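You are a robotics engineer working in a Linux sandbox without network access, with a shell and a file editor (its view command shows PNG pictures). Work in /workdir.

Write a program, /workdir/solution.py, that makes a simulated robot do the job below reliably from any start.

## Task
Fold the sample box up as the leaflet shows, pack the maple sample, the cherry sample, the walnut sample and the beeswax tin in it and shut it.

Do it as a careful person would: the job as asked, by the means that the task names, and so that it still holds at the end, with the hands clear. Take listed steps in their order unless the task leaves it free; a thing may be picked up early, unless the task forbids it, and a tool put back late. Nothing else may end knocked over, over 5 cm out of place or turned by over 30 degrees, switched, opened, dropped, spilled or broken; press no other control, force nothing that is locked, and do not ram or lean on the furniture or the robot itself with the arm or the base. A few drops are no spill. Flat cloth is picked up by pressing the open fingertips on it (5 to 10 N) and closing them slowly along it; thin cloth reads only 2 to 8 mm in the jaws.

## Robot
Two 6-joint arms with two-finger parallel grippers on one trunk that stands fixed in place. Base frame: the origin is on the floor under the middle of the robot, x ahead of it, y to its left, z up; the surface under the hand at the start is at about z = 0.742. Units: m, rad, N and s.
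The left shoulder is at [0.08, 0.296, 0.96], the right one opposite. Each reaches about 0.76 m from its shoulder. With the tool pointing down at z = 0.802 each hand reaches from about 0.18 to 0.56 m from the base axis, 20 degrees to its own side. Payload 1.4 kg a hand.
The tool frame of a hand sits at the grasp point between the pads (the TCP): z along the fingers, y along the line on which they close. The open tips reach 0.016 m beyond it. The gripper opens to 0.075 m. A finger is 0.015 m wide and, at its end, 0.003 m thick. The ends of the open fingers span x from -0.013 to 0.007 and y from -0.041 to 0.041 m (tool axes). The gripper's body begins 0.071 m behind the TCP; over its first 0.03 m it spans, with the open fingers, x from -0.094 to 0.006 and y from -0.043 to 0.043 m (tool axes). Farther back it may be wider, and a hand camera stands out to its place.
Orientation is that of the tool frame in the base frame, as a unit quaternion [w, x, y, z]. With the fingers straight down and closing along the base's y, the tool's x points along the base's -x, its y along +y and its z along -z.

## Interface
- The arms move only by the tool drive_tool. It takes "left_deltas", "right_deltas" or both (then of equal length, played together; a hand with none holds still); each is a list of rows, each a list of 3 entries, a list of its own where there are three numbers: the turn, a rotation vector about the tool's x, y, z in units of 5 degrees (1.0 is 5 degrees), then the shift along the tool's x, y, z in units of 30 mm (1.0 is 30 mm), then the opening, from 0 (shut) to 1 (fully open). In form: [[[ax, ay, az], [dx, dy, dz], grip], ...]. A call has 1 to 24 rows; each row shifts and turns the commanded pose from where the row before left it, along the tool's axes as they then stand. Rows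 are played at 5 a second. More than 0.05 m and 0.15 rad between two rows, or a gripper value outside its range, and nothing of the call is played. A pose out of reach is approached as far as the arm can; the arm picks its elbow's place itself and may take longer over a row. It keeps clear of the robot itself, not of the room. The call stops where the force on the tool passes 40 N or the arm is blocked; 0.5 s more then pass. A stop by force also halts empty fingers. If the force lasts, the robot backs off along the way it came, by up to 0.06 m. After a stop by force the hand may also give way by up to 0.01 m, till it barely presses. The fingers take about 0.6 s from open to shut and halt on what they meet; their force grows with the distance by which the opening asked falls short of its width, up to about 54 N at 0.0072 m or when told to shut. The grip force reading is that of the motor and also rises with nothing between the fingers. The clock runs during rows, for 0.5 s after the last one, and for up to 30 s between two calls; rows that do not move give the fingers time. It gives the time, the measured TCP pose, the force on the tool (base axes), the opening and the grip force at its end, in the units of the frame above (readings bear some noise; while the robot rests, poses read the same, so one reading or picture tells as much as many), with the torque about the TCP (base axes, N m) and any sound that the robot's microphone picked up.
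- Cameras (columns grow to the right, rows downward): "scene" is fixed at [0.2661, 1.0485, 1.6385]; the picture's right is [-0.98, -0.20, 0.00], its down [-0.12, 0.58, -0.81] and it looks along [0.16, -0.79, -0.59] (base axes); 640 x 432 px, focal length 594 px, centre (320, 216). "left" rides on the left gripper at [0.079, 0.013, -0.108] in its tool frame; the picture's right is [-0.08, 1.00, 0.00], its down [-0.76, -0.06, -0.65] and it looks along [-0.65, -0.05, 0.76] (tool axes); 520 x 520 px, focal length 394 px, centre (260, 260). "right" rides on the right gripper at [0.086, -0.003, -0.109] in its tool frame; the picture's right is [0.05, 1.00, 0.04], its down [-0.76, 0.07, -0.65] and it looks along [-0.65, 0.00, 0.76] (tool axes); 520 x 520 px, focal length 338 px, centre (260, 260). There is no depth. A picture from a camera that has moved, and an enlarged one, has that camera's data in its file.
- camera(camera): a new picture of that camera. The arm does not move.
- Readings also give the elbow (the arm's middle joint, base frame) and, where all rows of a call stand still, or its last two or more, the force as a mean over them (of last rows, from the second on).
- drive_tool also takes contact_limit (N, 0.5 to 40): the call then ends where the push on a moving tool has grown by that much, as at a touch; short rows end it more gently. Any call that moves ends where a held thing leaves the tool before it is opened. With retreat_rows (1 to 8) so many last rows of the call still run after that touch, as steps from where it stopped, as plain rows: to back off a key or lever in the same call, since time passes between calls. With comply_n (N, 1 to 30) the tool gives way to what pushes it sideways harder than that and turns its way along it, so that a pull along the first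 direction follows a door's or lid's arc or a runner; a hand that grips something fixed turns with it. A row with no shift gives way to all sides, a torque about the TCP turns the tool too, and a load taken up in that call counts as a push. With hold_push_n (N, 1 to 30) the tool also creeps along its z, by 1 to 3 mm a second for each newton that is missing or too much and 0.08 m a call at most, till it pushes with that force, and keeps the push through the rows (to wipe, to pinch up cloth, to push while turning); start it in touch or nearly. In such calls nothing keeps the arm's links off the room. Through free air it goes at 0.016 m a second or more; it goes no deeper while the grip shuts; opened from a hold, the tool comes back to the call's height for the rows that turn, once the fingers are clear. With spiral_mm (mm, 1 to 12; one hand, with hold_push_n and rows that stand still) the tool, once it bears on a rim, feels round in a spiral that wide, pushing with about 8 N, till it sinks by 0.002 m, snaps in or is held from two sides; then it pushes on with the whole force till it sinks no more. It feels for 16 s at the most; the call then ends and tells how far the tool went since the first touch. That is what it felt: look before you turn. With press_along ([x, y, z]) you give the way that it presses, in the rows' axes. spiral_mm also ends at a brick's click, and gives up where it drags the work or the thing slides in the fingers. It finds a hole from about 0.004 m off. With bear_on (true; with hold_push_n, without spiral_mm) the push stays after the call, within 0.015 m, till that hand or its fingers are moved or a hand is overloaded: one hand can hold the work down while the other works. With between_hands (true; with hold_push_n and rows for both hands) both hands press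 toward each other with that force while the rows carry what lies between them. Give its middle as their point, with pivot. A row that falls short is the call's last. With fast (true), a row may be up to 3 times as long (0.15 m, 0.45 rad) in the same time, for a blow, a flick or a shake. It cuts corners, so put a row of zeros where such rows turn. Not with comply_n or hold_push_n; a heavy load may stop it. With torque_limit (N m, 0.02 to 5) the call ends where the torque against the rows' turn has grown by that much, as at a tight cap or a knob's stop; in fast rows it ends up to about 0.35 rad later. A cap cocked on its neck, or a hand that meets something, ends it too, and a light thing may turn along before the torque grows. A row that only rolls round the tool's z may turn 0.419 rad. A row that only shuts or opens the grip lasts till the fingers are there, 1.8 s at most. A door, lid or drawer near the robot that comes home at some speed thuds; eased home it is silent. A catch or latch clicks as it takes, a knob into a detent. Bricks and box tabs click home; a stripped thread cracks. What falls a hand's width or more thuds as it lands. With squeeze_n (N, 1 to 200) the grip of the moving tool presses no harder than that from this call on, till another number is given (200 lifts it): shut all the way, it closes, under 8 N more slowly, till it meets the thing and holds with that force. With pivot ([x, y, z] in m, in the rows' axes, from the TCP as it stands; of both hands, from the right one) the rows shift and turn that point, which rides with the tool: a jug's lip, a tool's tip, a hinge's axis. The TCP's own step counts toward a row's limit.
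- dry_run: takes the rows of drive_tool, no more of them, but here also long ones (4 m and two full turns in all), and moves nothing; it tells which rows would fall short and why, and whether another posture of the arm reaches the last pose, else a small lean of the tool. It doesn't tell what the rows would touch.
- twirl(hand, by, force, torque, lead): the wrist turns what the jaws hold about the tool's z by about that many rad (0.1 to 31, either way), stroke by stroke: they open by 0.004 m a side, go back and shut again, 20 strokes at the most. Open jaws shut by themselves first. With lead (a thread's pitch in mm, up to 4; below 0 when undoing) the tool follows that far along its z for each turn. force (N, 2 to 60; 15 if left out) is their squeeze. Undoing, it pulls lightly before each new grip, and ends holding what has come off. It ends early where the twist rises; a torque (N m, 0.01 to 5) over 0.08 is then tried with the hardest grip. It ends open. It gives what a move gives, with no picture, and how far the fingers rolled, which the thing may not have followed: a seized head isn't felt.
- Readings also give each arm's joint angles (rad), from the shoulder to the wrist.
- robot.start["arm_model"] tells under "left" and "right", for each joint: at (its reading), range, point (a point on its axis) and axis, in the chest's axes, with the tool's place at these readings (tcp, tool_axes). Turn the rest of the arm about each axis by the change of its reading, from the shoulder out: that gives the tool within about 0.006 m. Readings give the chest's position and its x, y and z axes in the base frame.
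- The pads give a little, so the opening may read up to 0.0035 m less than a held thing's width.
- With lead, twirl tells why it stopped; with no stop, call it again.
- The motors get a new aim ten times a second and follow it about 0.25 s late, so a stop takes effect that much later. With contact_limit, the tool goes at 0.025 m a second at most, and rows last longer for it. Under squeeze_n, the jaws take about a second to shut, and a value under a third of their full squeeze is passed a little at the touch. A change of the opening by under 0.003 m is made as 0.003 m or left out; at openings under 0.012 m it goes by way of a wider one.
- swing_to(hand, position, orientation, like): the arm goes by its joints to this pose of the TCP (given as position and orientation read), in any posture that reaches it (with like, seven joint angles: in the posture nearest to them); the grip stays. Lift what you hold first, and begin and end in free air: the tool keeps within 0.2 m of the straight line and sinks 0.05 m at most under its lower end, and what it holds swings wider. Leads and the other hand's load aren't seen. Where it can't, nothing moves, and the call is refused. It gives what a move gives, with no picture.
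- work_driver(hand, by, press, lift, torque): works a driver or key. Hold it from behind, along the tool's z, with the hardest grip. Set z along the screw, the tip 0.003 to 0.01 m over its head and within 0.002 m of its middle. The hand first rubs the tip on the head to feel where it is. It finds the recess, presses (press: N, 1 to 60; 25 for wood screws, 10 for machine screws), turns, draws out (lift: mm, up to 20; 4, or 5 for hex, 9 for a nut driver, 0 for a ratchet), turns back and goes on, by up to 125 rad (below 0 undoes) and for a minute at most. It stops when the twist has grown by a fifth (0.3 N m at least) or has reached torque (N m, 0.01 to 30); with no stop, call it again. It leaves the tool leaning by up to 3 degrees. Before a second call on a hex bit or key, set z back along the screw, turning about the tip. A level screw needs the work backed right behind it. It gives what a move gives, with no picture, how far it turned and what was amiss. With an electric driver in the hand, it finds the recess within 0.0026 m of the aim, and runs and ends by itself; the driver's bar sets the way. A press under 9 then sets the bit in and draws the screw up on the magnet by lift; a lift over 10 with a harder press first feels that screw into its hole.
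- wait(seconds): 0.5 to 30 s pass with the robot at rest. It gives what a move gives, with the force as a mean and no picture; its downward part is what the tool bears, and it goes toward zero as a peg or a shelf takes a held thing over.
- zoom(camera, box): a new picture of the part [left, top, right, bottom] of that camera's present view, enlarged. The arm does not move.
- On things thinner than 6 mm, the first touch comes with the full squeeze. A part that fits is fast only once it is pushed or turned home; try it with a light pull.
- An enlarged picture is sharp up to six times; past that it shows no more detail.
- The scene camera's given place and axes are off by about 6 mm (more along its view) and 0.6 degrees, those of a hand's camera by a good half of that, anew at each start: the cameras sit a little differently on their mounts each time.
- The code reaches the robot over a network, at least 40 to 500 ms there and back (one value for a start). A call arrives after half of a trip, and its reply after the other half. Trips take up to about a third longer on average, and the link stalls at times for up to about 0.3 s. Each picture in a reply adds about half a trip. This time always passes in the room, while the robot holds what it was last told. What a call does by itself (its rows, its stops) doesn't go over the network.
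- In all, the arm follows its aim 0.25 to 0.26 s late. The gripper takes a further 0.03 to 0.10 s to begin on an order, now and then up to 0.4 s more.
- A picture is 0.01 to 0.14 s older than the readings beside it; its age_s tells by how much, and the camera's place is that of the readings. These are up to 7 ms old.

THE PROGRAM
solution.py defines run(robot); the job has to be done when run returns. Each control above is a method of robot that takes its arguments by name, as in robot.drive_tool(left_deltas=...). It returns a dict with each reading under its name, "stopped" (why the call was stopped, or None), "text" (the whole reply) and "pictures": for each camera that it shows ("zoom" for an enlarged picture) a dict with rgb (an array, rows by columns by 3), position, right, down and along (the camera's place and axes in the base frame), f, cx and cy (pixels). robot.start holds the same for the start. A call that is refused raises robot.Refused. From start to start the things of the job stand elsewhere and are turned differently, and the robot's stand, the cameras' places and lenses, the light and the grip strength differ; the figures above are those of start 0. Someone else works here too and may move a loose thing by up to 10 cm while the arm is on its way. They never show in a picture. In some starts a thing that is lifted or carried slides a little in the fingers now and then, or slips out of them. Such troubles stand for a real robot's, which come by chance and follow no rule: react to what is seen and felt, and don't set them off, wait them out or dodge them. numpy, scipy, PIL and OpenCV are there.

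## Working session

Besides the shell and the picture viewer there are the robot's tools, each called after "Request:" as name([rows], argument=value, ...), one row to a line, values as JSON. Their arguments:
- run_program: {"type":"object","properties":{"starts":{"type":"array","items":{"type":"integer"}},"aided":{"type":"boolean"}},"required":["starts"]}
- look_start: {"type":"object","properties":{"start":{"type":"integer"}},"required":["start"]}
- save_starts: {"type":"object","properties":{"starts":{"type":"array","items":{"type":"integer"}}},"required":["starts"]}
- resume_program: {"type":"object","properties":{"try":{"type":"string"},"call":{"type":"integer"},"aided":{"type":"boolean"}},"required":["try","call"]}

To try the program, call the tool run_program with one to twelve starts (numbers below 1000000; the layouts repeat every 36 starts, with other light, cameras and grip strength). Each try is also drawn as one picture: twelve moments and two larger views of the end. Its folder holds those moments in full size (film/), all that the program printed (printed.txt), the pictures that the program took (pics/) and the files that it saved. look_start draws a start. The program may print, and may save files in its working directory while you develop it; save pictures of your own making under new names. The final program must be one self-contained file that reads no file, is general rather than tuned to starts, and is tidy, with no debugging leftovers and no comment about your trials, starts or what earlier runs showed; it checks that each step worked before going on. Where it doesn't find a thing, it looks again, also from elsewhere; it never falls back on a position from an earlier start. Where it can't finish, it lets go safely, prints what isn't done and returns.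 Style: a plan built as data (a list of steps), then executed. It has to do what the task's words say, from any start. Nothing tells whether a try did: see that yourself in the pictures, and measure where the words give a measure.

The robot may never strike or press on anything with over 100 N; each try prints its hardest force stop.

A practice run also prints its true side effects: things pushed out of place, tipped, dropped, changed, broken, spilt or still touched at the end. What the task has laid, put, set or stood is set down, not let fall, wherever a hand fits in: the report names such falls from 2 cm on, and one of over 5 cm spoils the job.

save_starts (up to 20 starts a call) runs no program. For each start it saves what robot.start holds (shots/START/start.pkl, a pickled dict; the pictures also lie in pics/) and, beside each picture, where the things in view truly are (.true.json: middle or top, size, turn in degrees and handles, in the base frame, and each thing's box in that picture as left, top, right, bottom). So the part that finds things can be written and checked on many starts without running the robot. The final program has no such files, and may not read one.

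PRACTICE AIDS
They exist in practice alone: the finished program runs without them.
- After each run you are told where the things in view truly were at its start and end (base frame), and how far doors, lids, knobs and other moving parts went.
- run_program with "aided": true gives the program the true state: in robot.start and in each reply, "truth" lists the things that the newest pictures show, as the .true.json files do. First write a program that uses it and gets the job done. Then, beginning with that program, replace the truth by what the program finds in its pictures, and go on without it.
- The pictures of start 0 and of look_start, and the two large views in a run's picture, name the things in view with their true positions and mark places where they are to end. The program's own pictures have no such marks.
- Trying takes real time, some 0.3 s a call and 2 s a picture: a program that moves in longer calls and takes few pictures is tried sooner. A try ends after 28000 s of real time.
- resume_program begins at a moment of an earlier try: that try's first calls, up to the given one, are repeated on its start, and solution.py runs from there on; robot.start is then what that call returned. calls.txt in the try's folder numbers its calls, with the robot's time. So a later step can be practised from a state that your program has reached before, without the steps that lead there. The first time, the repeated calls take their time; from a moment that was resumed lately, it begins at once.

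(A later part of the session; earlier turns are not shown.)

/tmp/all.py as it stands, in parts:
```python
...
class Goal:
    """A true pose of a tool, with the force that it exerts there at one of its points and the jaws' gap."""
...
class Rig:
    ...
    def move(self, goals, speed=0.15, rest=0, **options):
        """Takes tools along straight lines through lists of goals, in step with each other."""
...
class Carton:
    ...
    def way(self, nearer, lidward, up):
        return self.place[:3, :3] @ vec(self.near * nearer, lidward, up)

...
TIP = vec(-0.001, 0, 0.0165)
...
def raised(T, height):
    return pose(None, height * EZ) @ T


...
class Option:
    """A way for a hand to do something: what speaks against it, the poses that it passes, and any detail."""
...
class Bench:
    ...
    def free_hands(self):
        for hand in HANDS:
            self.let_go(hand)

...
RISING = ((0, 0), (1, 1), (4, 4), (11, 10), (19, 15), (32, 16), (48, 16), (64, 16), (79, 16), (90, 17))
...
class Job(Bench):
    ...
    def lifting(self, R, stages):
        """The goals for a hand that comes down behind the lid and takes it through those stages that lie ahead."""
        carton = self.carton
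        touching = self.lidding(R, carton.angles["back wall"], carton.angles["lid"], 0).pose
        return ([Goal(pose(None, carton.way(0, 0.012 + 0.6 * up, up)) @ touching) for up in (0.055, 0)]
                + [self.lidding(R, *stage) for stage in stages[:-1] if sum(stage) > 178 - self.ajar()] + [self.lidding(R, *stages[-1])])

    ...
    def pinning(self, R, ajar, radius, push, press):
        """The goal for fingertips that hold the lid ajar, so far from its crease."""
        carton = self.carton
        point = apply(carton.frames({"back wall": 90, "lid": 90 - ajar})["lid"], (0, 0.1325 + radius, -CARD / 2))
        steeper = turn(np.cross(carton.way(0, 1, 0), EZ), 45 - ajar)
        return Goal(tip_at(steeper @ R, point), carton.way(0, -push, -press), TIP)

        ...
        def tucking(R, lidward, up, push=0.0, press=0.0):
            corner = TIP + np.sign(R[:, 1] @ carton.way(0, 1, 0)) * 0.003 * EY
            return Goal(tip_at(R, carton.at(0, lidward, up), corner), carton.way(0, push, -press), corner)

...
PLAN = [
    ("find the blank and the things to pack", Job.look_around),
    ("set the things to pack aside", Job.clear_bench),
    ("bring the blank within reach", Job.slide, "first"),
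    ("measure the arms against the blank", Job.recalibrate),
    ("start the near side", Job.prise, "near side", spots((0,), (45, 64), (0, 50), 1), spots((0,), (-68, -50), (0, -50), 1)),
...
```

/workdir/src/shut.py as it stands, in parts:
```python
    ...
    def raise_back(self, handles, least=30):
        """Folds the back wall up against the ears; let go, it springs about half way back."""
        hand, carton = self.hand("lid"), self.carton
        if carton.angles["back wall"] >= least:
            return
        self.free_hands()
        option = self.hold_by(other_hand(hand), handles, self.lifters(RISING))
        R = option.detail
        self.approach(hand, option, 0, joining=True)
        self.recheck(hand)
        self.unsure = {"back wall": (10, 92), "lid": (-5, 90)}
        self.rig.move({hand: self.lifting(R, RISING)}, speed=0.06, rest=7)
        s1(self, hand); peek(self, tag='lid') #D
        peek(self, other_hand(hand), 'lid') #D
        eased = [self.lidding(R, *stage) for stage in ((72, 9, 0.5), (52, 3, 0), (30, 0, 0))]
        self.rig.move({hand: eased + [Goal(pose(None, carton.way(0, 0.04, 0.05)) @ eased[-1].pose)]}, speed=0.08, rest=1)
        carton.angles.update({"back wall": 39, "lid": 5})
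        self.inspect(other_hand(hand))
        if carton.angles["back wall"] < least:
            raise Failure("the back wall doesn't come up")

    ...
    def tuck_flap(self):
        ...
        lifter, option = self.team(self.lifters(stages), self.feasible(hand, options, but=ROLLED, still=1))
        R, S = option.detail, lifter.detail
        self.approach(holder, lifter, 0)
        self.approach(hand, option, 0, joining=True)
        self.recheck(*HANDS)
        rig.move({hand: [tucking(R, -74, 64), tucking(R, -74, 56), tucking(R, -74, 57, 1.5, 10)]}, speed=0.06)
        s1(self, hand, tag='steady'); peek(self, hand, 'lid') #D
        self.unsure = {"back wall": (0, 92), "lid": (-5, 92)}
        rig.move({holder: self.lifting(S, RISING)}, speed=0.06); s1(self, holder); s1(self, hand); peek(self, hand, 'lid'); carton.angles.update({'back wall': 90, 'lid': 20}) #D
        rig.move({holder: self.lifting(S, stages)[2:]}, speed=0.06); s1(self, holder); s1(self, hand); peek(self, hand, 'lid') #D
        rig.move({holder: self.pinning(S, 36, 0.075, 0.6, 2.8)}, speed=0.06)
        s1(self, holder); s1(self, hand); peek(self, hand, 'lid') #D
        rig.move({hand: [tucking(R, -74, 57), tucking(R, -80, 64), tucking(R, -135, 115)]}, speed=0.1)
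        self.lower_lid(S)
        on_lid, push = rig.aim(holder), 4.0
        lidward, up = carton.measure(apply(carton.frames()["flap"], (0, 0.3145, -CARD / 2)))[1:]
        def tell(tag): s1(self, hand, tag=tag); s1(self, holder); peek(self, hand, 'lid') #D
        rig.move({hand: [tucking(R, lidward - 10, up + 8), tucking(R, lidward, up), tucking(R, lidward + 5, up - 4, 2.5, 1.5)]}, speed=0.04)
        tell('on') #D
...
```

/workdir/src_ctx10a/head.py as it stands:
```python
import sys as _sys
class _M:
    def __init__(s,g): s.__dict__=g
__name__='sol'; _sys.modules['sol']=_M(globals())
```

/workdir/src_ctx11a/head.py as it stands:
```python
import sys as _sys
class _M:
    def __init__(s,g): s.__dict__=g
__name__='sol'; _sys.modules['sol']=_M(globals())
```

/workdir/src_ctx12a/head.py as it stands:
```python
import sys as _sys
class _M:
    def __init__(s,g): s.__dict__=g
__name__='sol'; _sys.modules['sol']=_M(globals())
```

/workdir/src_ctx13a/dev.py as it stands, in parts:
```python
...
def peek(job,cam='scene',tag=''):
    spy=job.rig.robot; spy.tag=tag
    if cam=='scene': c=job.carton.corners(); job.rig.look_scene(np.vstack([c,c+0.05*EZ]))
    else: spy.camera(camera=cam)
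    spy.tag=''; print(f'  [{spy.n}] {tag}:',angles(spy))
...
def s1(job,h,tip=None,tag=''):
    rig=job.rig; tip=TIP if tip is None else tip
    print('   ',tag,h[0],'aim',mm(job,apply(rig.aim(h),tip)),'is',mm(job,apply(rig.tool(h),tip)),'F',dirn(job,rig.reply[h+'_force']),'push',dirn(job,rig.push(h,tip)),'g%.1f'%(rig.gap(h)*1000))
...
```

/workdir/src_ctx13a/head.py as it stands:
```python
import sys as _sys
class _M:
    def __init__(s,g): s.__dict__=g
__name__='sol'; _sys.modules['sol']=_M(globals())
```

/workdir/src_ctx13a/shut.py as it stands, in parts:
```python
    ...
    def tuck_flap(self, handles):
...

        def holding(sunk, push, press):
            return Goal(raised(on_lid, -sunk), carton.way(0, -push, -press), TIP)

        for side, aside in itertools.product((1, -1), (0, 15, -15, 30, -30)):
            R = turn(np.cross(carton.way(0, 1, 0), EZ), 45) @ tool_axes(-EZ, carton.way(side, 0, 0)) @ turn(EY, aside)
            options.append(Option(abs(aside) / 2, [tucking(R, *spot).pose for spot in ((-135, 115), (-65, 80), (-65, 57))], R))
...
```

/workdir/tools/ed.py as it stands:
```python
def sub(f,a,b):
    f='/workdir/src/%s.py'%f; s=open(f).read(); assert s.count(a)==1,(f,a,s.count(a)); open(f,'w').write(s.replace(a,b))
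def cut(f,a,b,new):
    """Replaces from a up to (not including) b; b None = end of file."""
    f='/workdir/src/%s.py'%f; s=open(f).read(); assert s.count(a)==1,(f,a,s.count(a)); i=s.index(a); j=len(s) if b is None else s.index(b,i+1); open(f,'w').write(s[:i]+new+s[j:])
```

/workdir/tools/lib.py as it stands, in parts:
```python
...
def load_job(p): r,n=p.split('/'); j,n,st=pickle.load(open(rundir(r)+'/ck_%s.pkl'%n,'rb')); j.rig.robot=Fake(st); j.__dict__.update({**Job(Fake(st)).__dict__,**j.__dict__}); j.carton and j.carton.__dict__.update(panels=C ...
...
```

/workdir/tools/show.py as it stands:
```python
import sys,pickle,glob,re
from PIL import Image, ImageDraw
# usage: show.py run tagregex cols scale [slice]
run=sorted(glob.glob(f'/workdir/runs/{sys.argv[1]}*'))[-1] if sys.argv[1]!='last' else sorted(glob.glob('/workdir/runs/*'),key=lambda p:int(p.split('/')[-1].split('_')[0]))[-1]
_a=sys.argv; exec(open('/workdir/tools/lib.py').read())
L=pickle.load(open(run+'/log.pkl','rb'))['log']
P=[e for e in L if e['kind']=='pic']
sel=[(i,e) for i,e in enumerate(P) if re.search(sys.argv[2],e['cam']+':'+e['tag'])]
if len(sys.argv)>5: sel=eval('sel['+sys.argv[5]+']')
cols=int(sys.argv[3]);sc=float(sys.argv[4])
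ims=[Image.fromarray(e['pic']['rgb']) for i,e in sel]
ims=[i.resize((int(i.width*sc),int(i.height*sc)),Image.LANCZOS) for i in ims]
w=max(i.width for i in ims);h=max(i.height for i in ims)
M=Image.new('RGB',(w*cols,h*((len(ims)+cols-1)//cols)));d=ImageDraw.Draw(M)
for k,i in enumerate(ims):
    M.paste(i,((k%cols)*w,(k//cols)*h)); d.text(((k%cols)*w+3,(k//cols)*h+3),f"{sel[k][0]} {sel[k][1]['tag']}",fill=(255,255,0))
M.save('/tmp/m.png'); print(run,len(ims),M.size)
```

```bash
cd /workdir && ./o2 200 190; python3 tools/show.py 112 'lid' 5 0.55
```

```text
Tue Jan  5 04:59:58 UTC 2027
/workdir/runs/112_start39
STEP 31 bring the lid over and tuck its flap in
   work cost 0 room 1.00 at (-0 281 28) lean 50 z (0 -77) q (-23 39 100 57 42 -30) q3>100  
   hold cost 0 room 1.00 at (-0 -67 78) lean 45 z (-0 71) q (3 39 89 54 44 -3) q3>89 apart 76 total 0 
  [730] watch  fit 535/765 moved [1. 1.] 0.0 err [-6.  1.  3.] tilt 0
    steady r aim [  0.  -76.1  54.9] is [ -0.4 -76.3  54.1] F [-2.2 -1.8  9.8] push [-0.   1.  -9.3] g0.0
  [732] lid: llw=93.3 lid=5 lf=77.1 rlw=91.2 box [0.408, -0.015, 0.746] 5.0 tilt 0
     l aim [ -0.   49.5 164.8] is [ -0.9  49.1 165. ] F [1.4 1.9 1.2] push [ 0.3 -0.3 -0.2] g0.0
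     r aim [  0.  -76.1  54.9] is [ -0.4 -76.3  54.1] F [-0.8 -1.2 10. ] push [-0.   1.  -9.4] g0.0
  [735] lid: llw=93.3 lid=15 lf=77.1 rlw=91.2 box [0.408, -0.015, 0.746] 5.0 tilt 0
     l aim [ -0.   -1.1 135.3] is [ -0.4   0.1 134.6] F [2.3 2.5 1.6] push [-0.  -0.9 -0.6] g0.0
     r aim [  0.  -76.1  54.9] is [ -0.4 -76.3  54.1] F [-0.3 -0.7 10.3] push [-0.   1.  -9.4] g0.0
  [737] lid: llw=93.3 lid=43.4 lf=77.1 rlw=91.2 box [0.408, -0.015, 0.746] 5.0 tilt 0
     l aim [-0.  21.7 96.3] is [-0.2 21.9 96.5] F [4.7 1.4 3.9] push [ 0.1 -0.5 -2.6] g0.0
     r aim [  0.  -76.1  54.9] is [ -0.4 -76.3  54.1] F [-0.1 -1.6 10.6] push [-0.   1.  -9.4] g0.0
  [739] lid: bw=90.5 lbe=90 llw=93.3 lid=52.2 lf=77.1 rlw=91.2 box [0.408, -0.015, 0.746] 5.0 tilt 0
     l aim [-0.  45.9 69.2] is [ 0.8 46.6 68.2] F [1.3 0.2 3.5] push [-0.   0.1 -4.7] g0.0
  [742] lid: bw=90.5 lbe=90 llw=93.3 lid=63.4 lf=77.1 rbe=90.5 rlw=91.2 box [0.408, -0.015, 0.746] 5.0 tilt 0
  [744] watch bw=92(90.5)[34/35] lid=62(63.4)[27/27] flap=82(77.1)[34/34] fit 218/232 moved [-2. -2.] 0.3 err [-8. -2.  3.] tilt 0
    on r aim [  0.  -72.4  88.8] is [  2.  -68.5  87.7] F [7.4 0.1 0.6] push [ 0.6 -0.  -0.1] g0.0
     l aim [-2.7 48.1 69.2] is [-1.9 49.9 67.6] F [0.8 0.4 3.5] push [-0.  -0.1 -4.5] g0.0
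  [746] lid: bw=89.2 lbe=90 llw=93.3 lid=65.7 lf=90.9 rbe=90.5 box [0.408, -0.015, 0.746] 5.0 tilt 0
Traceback (most recent call last):
  File "solution.py", line 2637, in run
  File "solution.py", line 2681, in main
  File "solution.py", line 2671, in steps
  File "solution.py", line 2495, in tuck_flap
NameError: name 'holding' is not defined
/workdir/runs/112_start39 6 (1760, 572)
```

View /tmp/m.png

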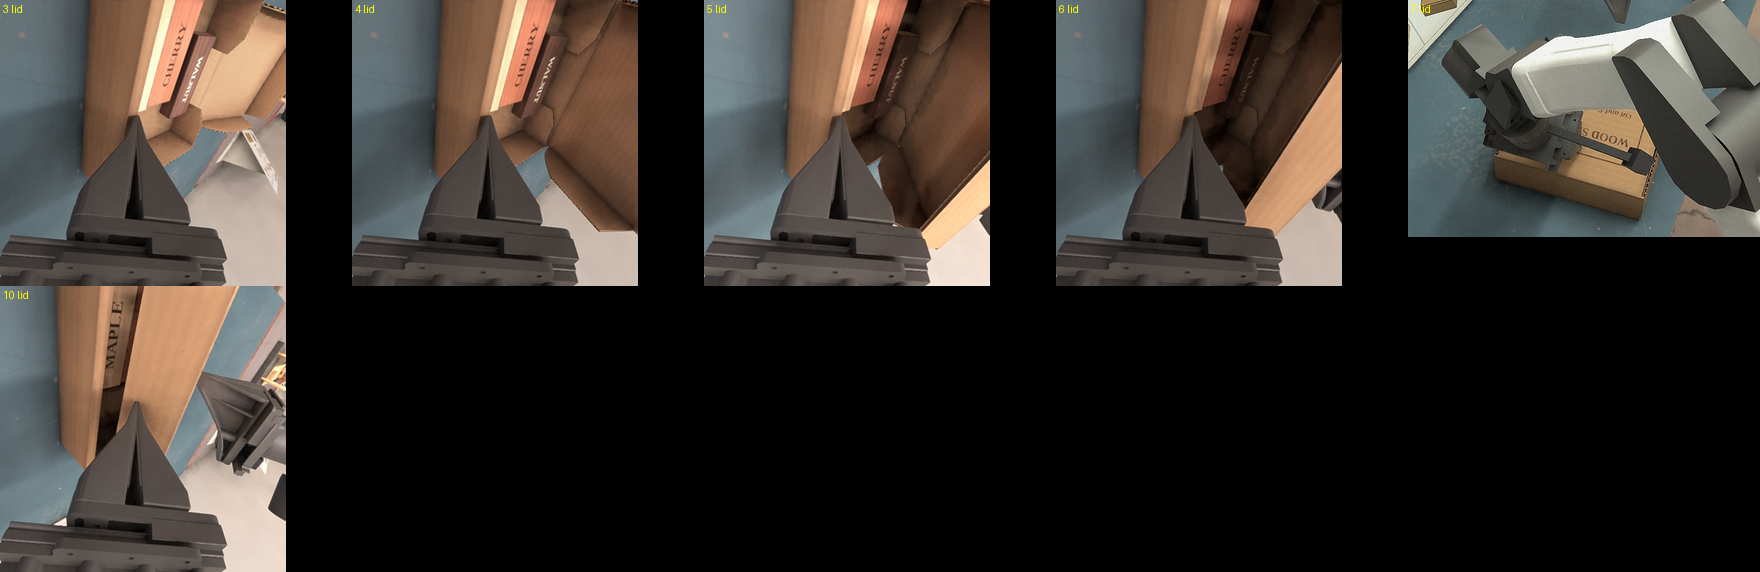

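```bash
cd /workdir && cat > /tmp/e.py <<'EOF'
exec(open('/workdir/tools/ed.py').read())
sub('shut','''        self.free_hands()
        options = [Option(cost, [tucking''','''        def holding(sunk, push, press):
            return Goal(raised(on_lid, -sunk), carton.way(0, -push, -press), TIP)

        self.free_hands()
        options = [Option(cost, [tucking''')
cut('shut','        rig.move({holder: self.lifting(S, RISING)}','        s1(self, holder); s1(self, hand); peek(self, hand, \'lid\') #D\n        rig.move({hand: [tucking(R, -74, 57)','''        rig.move({holder: [*self.lifting(S, stages), self.pinning(S, 36, 0.075, 0.6, 2.8)]}, speed=0.06)
''')
EOF
python3 /tmp/e.py && ./mk d2
```

```text
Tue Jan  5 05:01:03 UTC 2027
```

Request:
resume_program(try="110_start39", call=719, aided=true)

```text
start 39: the program ran to its end; ended at 1842 s after 34 calls; force stops 0; side effects: none; picture: runs/113_start39/film.png
truly, at the start (base frame, m): sample box middle [0.487, -0.193, 0.746], turned 19.0 degrees; maple sample middle [0.481, 0.333, 0.754], turned 123.0 degrees; sample box inside top [0.486, -0.191, 0.748], turned 19.0 degrees; cherry sample middle [0.578, 0.221, 0.754], turned -177.0 degrees; walnut sample middle [0.741, 0.145, 0.754], turned -32.0 degrees; beeswax tin middle [0.567, -0.548, 0.755], turned 15.0 degrees; sample box left side middle [0.371, -0.233, 0.746], turned to 0.0 degrees (shut 90.0, open 0.0); sample box left front ear middle [0.406, -0.335, 0.746], turned to -0.0 degrees (shut 90.0, open 0.0); sample box left back ear middle [0.336, -0.132, 0.746], turned to 0.0 degrees (shut 90.0, open 0.0); sample box front wall middle [0.522, -0.295, 0.746], turned to -0.0 degrees (shut 90.0, open 0.0); sample box back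 wall middle [0.452, -0.092, 0.746], turned to -0.0 degrees (shut 90.0, open 0.0); sample box wall top middle [0.531, -0.322, 0.746], turned to -0.0 degrees (shut 90.0, open 0.0); sample box left lid wing middle [0.312, -0.029, 0.746], turned to 0.0 degrees (shut 90.0, open 0.0); sample box inner wall middle [0.54, -0.349, 0.746], turned to -0.0 degrees (shut 90.0, open 0.0); sample box lid middle [0.418, 0.005, 0.746], turned to 0.0 degrees (shut 90.0, open 0.0); sample box right side middle [0.602, -0.153, 0.746], turned to 0.0 degrees (shut 90.0, open 0.0)
truly, at the end (base frame, m): sample box middle [0.406, -0.011, 0.746], turned 5.0 degrees; maple sample middle [0.382, -0.056, 0.757], turned -175.0 degrees; sample box inside top [0.406, -0.009, 0.748], turned 5.0 degrees; cherry sample middle [0.376, -0.016, 0.757], turned -175.0 degrees; walnut sample middle [0.401, 0.041, 0.757], turned 5.0 degrees; beeswax tin middle [0.335, -0.37, 0.755], turned 47.0 degrees; sample box lid flap middle [0.402, 0.035, 0.927], turned to 85.9 degrees (shut 90.0, open 0.0); sample box wall top middle [0.413, -0.089, 0.798], turned to 80.8 degrees (shut 90.0, open 0.0); sample box left lid wing middle [0.309, 0.051, 0.856], turned to 93.3 degrees (shut 90.0, open 0.0); sample box left front ear middle [0.347, -0.095, 0.771], turned to 89.6 degrees (shut 90.0, open 0.0); sample box inner wall middle [0.413, -0.085, 0.773], turned to 98.3 degrees (shut 90.0, open 0.0); sample box front wall middle [0.414, -0.092, 0.772], turned to 89.5 degrees (shut 90.0, open 0.0); sample box lid middle [0.398, 0.079, 0.859], turned to 56.4 degrees (shut 90.0, open 0.0); sample box left side middle [0.311, -0.02, 0.772], turned to 91.4 degrees (shut 90.0, open 0.0); sample box right lid wing middle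 [0.491, 0.067, 0.856], turned to 91.2 degrees (shut 90.0, open 0.0); sample box left back ear middle [0.332, 0.061, 0.771], turned to 89.0 degrees (shut 90.0, open 0.0)
truly, parts that move: sample box left side turns from 90 (shut) to 0 (open) degrees: 0 at the start, 0 to 91.4 on the way, 91.4 at the end; sample box left front ear turns from 90 (shut) to 0 (open) degrees: -0 at the start, -0 to 89.6 on the way, 89.6 at the end; sample box left back ear turns from 90 (shut) to 0 (open) degrees: 0 at the start, 0 to 90 on the way, 89 at the end; sample box front wall turns from 90 (shut) to 0 (open) degrees: -0 at the start, -0 to 89.6 on the way, 89.5 at the end; sample box back wall turns from 90 (shut) to 0 (open) degrees: -0 at the start, -0 to 90.5 on the way, 74.6 at the end; sample box wall top turns from 90 (shut) to 0 (open) degrees: -0 at the start, -0 to 80.8 on the way, 80.8 at the end; sample box left lid wing turns from 90 (shut) to 0 (open) degrees: 0 at the start, 0 to 93.3 on the way, 93.3 at the end; sample box inner wall turns from 90 (shut) to 0 (open) degrees: -0 at the start, -0 to 98.3 on the way, 98.3 at the end
flap doesn't stay behind the front wall")
sol.Failure: the flap doesn't stay behind the front wall
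```

```bash
cd /workdir && ./o2 200 190 | tail -n +9; python3 tools/show.py 113 'lid' 5 0.55
```

```text
     l aim [-0.  21.7 96.3] is [ 0.2 21.6 95.2] F [6.6 3.3 2.4] push [ 0.  -0.3 -2.4] g0.0
     r aim [  0.  -76.1  54.9] is [  0.1 -75.4  53.9] F [ 2.9 -0.1  9.8] push [-0.1  0.7 -9.2] g0.0
  [735] lid: bw=90.5 lbe=90 llw=93.3 lid=52.9 lf=77.1 rlw=91.2 box [0.408, -0.015, 0.746] 5.0 tilt 0
     l aim [-0.  45.9 69.2] is [ 0.  47.1 68.3] F [1.4 0.1 3.4] push [ 0.1 -0.1 -4.6] g0.0
  [738] lid: bw=90.5 lbe=90 llw=93.3 lid=63 lf=77.1 rbe=90.5 rlw=91.2 box [0.408, -0.015, 0.746] 5.0 tilt 0
  [740] watch bw=90(90.5)[36/36] lid=64(63.0)[27/27] flap=82(77.1)[34/34] nwing=88(93.3)[0/0] fit 213/222 moved [-2. -4.] 0.3 err [-8. -3.  3.] tilt 0
    on r aim [  0.  -70.8  89.1] is [ -0.7 -68.   89. ] F [-0.5 -1.6  1.7] push [ 0.5  0.8 -0.7] g0.0
     l aim [-3.  49.4 69.2] is [-2.9 51.  67.9] F [0.8 1.4 3.9] push [ 0.1 -0.2 -4.3] g0.0
  [742] lid: bw=89.8 lbe=90 llw=93.3 lid=64.2 lf=91 rbe=90.5 box [0.408, -0.015, 0.746] 5.0 tilt 0
    push 4.0 r aim [  0.  -67.1  76.9] is [  1.3 -61.7  79.3] F [-0.7 -3.1  1. ] push [-0.1  1.9  0.1] g0.0
     l aim [-3.  49.4 68.2] is [-1.9 53.2 59.6] F [0.5 1.4 6. ] push [ 0.2 -1.  -5.9] g0.0
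  [744] lid: bw=86.5 lbe=89.5 llw=93.3 lid=81.8 lf=92.4 rbe=89.5 box [0.407, -0.012, 0.746] 5.0 tilt 0
    low r aim [  0.  -68.1  58.9] is [  2.1 -57.4  60. ] F [ 0.  -0.5  0.7] push [0.1 0.  1.1] g0.0
     l aim [-3.  49.5 63.2] is [-0.8 53.9 51. ] F [-2.4 -1.1  9.5] push [ 0.3 -0.2 -7.4] g0.0
  [746] lid: bw=87.9 lbe=89.5 llw=93.3 lid=94.5 lf=88.4 rbe=89.5 box [0.406, -0.01, 0.746] 5.0 tilt 0
    home r aim [   0.  -137.1  112.9] is [   0.8 -136.2  111.2] F [ 0.6  0.5 -0.5] push [ 0.  -0.3  0. ] g0.0
     l aim [-3.  49.4 52.2] is [ 1.4 54.2 48.3] F [-0.6  1.  22.6] push [ -0.   -2.  -20.5] g0.0
  [748] lid: bw=87.7 lbe=89.5 llw=93.3 lid=94.8 rbe=89.5 rlw=91.2 box [0.406, -0.01, 0.746] 5.0 tilt 0
   right cost 14 room 1.00 at (55 -70 196) lean 0 z (-0 0) q (35 30 71 79 89 -4) q3>71  
  [753] watch bw=53(None)[26/36] lid=81(56.4)[3/9] flap=90(85.9)[10/21] fwing=72(91.2)[0/0] fit 165/291 moved [-7.  4.] -0.2 err [-14.  -3.   3.] tilt 0
Traceback (most recent call last):
  File "solution.py", line 2638, in run
  File "solution.py", line 2682, in main
  File "solution.py", line 2672, in steps
  File "solution.py", line 2510, in tuck_flap
sol.Failure: the flap doesn't stay behind the front wall
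/workdir/runs/113_start39 7 (1760, 572)
```

View /tmp/m.png

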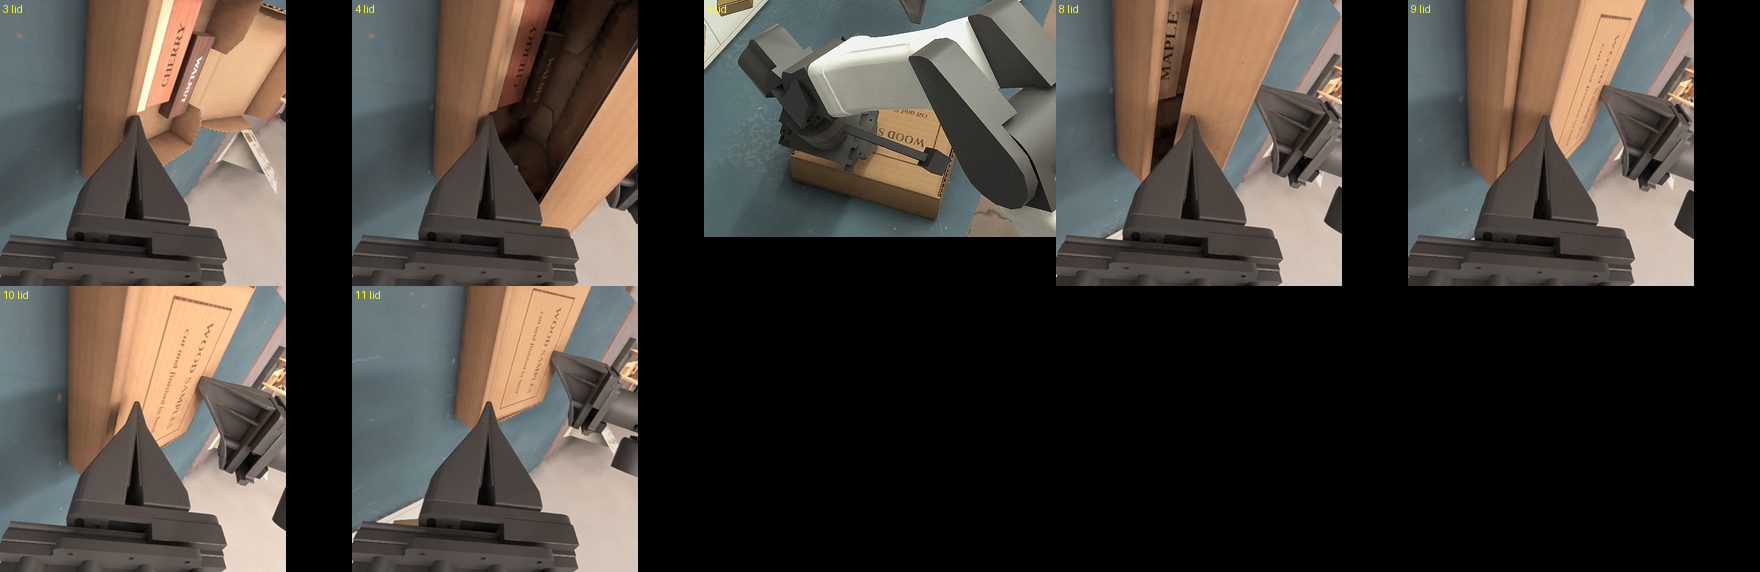

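```bash
cd /workdir && tail -30 runs/113_start39/calls.txt | cut -c1-160; cat > /tmp/t.py <<'EOF'
import pickle
L=pickle.load(open('/workdir/runs/113_start39/log.pkl','rb'))['log'] if False else None
EOF
cat tools/lib.py; ls runs/113_start39/film
```

```text
724 1786.4 s drive_tool
725 1787.8 s drive_tool
726 1788.9 s swing_to
727 1793.2 s drive_tool
728 1793.6 s camera
729 1794.1 s camera
730 1794.6 s zoom
731 1798.5 s drive_tool
732 1798.8 s camera
733 1805.0 s drive_tool
734 1810.1 s drive_tool
735 1810.5 s camera
736 1813.3 s drive_tool
737 1815.2 s drive_tool
738 1815.5 s zoom
739 1816.1 s camera
740 1816.6 s zoom
741 1822.6 s drive_tool
742 1823.0 s camera
743 1824.8 s drive_tool
744 1825.2 s camera
745 1827.2 s drive_tool
746 1827.5 s camera
747 1830.8 s drive_tool
748 1831.2 s camera
749 1834.6 s drive_tool
750 1838.0 s drive_tool
751 1841.2 s drive_tool
752 1841.5 s camera
753 1842.0 s zoom
import pickle,glob,json,time,sys
_name=__name__; exec(open('/workdir/src/head.py').read())
_src=''.join(open(f'/workdir/src/{_f}').read() for _f in open('/workdir/src/ORDER').read().split()); open('/tmp/all.py','w').write(_src); exec(compile(_src,'/tmp/all.py','exec'))
sys.modules['sol']=sys.modules['__main__']
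np.set_printoptions(precision=2,suppress=True,linewidth=200)
def truth_of(s):
    T={}
    for c in ['scene','left','right']:
        for t in json.load(open(f'/workdir/shots/{s}/pics/000_{c}.true.json'))['things']: T[t['name']]=t
    return T
class Fake:
    def __init__(s,start): s.start=start
def start_of(s): return pickle.load(open(f'/workdir/shots/{s}/start.pkl','rb'))
class Kinematic:
    """Stand-in robot: perfect tracking, no pictures."""
    Refused=RuntimeError
    def __init__(s,start,last=None):
        s.start=start; s.r=dict(last or start); s.ch={h:Chain(start,h) for h in HANDS}; s.T={h:read_pose(s.r,h) for h in HANDS}; s.q={h:read_joints(s.r,h) for h in HANDS}; s.trace=[]
    def drive_tool(s,**kw):
        r=dict(s.r); n=0
        for h in HANDS:
            for a,d,g in kw.get(h+'_deltas',[]):
                a=np.radians(5)*np.array(a); d=0.03*np.array(d); assert np.linalg.norm(a)<=0.15 and np.linalg.norm(d)<=0.05,(a,d)
                s.T[h]=s.T[h]@pose(rot(a),d); s.q[h],e=s.ch[h].solve(s.T[h],s.q[h]); r[h+'_finger_gap']=g*0.075
                n=len(kw[h+'_deltas'])
            r[h+'_position']=s.T[h][:3,3]; r[h+'_orientation']=np.roll(Rotation.from_matrix(s.T[h][:3,:3]).as_quat(),1); r[h+'_joint angles']=np.insert(s.q[h],2,0); r[h+'_mean force']=[0,0,0]
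        r['clock']+=n*0.2+0.8; s.r=r; return r
from PIL import Image, ImageDraw
def tname(c,n):
    n=n.replace('near','right' if c.near>0 else 'left').replace('far','left' if c.near>0 else 'right')
    return n.replace('wing','lid wing').replace('flap','lid flap')
def overlay(c,v,sc=1.0,txt=''):
    im=Image.fromarray(v.rgb.astype(np.uint8)); im=im.resize((int(im.width*sc),int(im.height*sc)),Image.LANCZOS); d=ImageDraw.Draw(im)
    e=c.edges(v,c.frames(),c.panels)
    for p,s in zip((e[2]+.5)*sc-.5,e[5]): d.rectangle([p[0]-.5,p[1]-.5,p[0]+.6,p[1]+.6],fill=(0,255,0) if s else (0,255,255))
    d.text((3,3),txt,fill='yellow'); return im
def montage(ims,cols,path='/tmp/m.png'):
    w=max(i.width for i in ims);h=max(i.height for i in ims); M=Image.new('RGB',(w*cols,h*((len(ims)+cols-1)//cols)))
    for k,i in enumerate(ims): M.paste(i,((k%cols)*w,(k//cols)*h))
    M.save(path)
import copy
def rundir(r): return sorted(glob.glob('/workdir/runs/%s*'%('' if r=='last' else r)),key=lambda p:int(p.split('/')[-1].split('_')[0]))[-1]
def load_log(r): return pickle.load(open(rundir(r)+'/log.pkl','rb'))['log']
def load_job(p): r,n=p.split('/'); j,n,st=pickle.load(open(rundir(r)+'/ck_%s.pkl'%n,'rb')); j.rig.robot=Fake(st); j.__dict__.update({**Job(Fake(st)).__dict__,**j.__dict__}); j.carton and j.carton.__dict__.update(panels=Carton(j.carton.place).panels); return j
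def mm(job,p): return (apply(inverse(job.carton.place),p)*1000*(job.carton.near,1,1)).round(1)
def dirn(job,f): return (job.carton.place[:3,:3].T@f*(job.carton.near,1,1)).round(1)
def explain(job,hand,poses,gap=0.0,but=(),avoid=(),fingers=6):
    arm=job.rig.arms[hand]; ps=job.postures(hand,poses)
    if ps is None: return 'out of reach'
    B=[arm_balls(arm,q,gap) for q in ps]; names=['table']+[n for n in job.carton.panels if n not in but]+list(job.items)
    low={n:min(t.clearance(b[fingers:]) for b in B) for n,t in zip(names,job.low_things(but))}; n=min(low,key=low.get)
    return 'lim %.1f high %.0f avoid %.0f low %s %.0f q3 %.0f'%(min(min(np.min((q-arm.chain.low)/SAFE_FROM_LOW),np.min((arm.chain.high-q)/SAFE_FROM_HIGH)) for q in ps),1000*min(t.clearance(b) for t in TRUNK+job.leaflet for b in B),1000*min([t.clearance(b) for t in avoid for b in B]+[1]),n,1000*low[n],np.degrees(min(q[2] for q in ps)))
00_1777s.png
01_1777s.png
02_1777s.png
03_1777s.png
04_1777s.png
05_1777s.png
06_1842s.png
07_1842s.png
08_1842s.png
09_1842s.png
10_1842s.png
11_1842s.png
```

View /workdir/runs/113_start39/film.png

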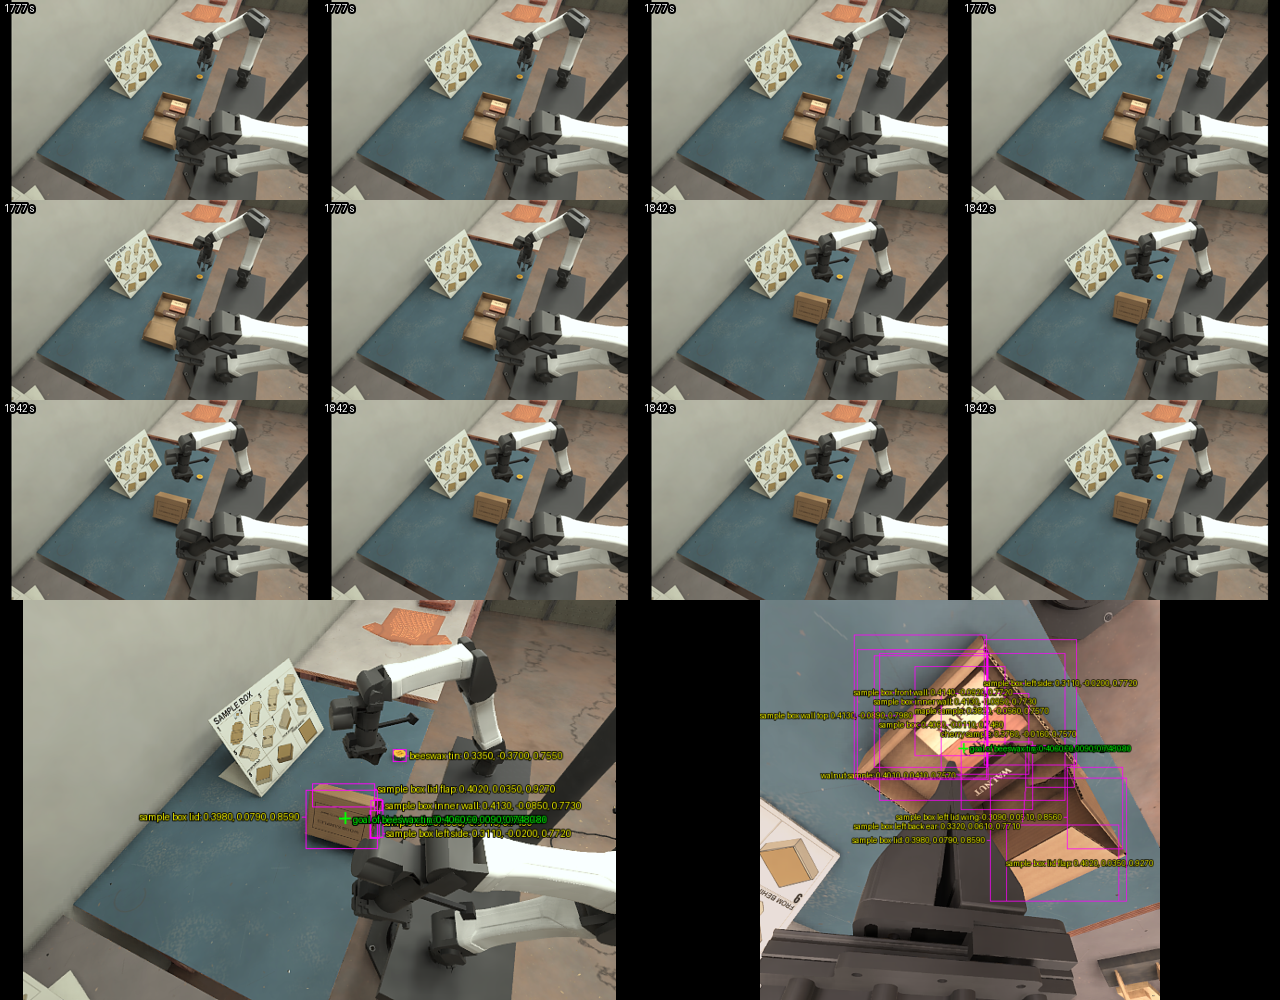

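```bash
cd /workdir && grep -n -B22 'CHECKPOINT s30' runs/110_start39/printed.txt | cut -c1-260; grep -n 'STEP' runs/110_start39/printed.txt; python3 tools/show.py 110 'packed' 5 0.6; cat > /tmp/t.py <<'EOF'
_name='x'; exec(open('/workdir/tools/plans.py').read())
j=load_job('110/s30'); print(list(j.packed), {n:i.place[:2,3] for n,i in j.items.items()})
for k,p in enumerate(PLAN): 
    if k>24: print(k,p[0])
EOF
python3 /tmp/t.py
```

```text
95-  [686] packed: bw=11.6 fw=89.5 iw=98.3 lbe=90 llw=93.3 ls=91.4 lid=5 rbe=90.5 rs=91.3 wt=80.8 box [0.408, -0.015, 0.746] 5.0 tilt 0
96-    items [('map', 31, -42, 11, -1), ('che', 32, -1, 11, -1), ('wal', -105, 441, 8, -4), ('bee', 117, -351, 9, 11)] want [[29, -34], [29, 15], [0, 52], [-55, -15]]
97-CHECKPOINT s28 call 686 clock 1712.9
98-   (11 s) bw=11.6 fw=89.5 iw=98.3 lbe=90 llw=93.3 ls=91.4 lid=5 rbe=90.5 rs=91.3 wt=80.8 box [0.408, -0.015, 0.746] 5.0 tilt 0
99-STEP 29 pack the walnut sample
100-   left cost 0 room 1.00 at (-101 438 2) lean 0 z (-0 0) q (-18 42 83 52 89 -22) q3>72  
101-    seen walnut sample [ 3.9 -0.3] 0.32 100.0
102-    took walnut sample gap 40.1 [ 2.5 -0.   2.8]
103-  [695] watch  fit 334/411 moved [-2. -1.] 0.0 err [-9.  1.  3.] tilt 0
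104-    put l aim [ 2.3 52.5  4.3] is [ 2.3 50.6  3.9] F [0.5 0.7 0.4] push [-0.4  0.   0.1] g40.1
105-  [701] packed: bw=11.6 fw=89.5 iw=98.3 lbe=90 llw=93.3 ls=91.4 lid=5 rbe=90.5 rs=91.3 wt=80.8 box [0.408, -0.015, 0.746] 5.0 tilt 0
106-    items [('map', 31, -42, 11, -1), ('che', 32, -1, 11, -1), ('wal', 2, 51, 11, 0), ('bee', 117, -351, 9, 11)] want [[29, -34], [29, 15], [0, 52], [-55, -15]]
107-CHECKPOINT s29 call 701 clock 1741.5
108-   (27 s) bw=11.6 fw=89.5 iw=98.3 lbe=90 llw=93.3 ls=91.4 lid=5 rbe=90.5 rs=91.3 wt=80.8 box [0.408, -0.015, 0.746] 5.0 tilt 0
109-STEP 30 pack the beeswax tin
110-   right cost 10 room 1.00 at (111 -353 4) lean 20 z (3 -34) q (-2 12 132 36 110 89) q3>76  
111-    seen beeswax tin [-4.5  1.7] 0.39 48.0
112-    took beeswax tin gap 47.8 [-0.4  0.   8. ]
113-  [713] watch  fit 315/435 moved [ 2. -1.] -0.1 err [-6.  0.  3.] tilt 0
114-    put r aim [-56.3 -15.6  10.2] is [-55.9 -17.    9.2] F [ 4.5 -1.9  1.8] push [0.2 0.2 0.3] g47.8
115-  [719] packed: bw=11.6 fw=89.5 iw=98.3 lbe=90 ls=91.4 lid=5 rbe=90.5 rlw=91.2 rs=91.3 wt=80.8 box [0.408, -0.015, 0.746] 5.0 tilt 0
116-    items [('map', 31, -42, 11, -1), ('che', 32, -1, 11, -1), ('wal', 2, 51, 11, 0), ('bee', -55, -16, 12, -74)] want [[29, -34], [29, 15], [0, 52], [-55, -15]]
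117:CHECKPOINT s30 call 719 clock 1778.4
3:STEP 21 lay the lid back
14:STEP 22 fold in the near wing
33:STEP 23 fold in the far wing
49:STEP 24 fold in the flap
62:STEP 25 lift the lid off the table
71:STEP 26 pack the maple sample
81:STEP 27 pack the cherry sample
91:STEP 28 push the two samples together
99:STEP 29 pack the walnut sample
109:STEP 30 pack the beeswax tin
119:STEP 31 raise the back wall and bring the lid over
147:    t=time.time(); print('STEP',k,words); action(job,*args); checkpoint(job,'s%d'%k); print('   (%.0f s)'%(time.time()-t),angles(job.rig.robot))
/workdir/runs/110_start39 5 (1560, 312)
['maple sample', 'cherry sample', 'walnut sample', 'beeswax tin'] {'maple sample': array([ 0.38, -0.05]), 'cherry sample': array([ 0.37, -0.  ]), 'walnut sample': array([0.39, 0.04]), 'beeswax tin': array([ 0.46, -0.03])}
25 lift the lid off the table
26 pack the maple sample
27 pack the cherry sample
28 push the two samples together
29 pack the walnut sample
30 pack the beeswax tin
31 bring the lid over and tuck its flap in
32 press the lid shut
```

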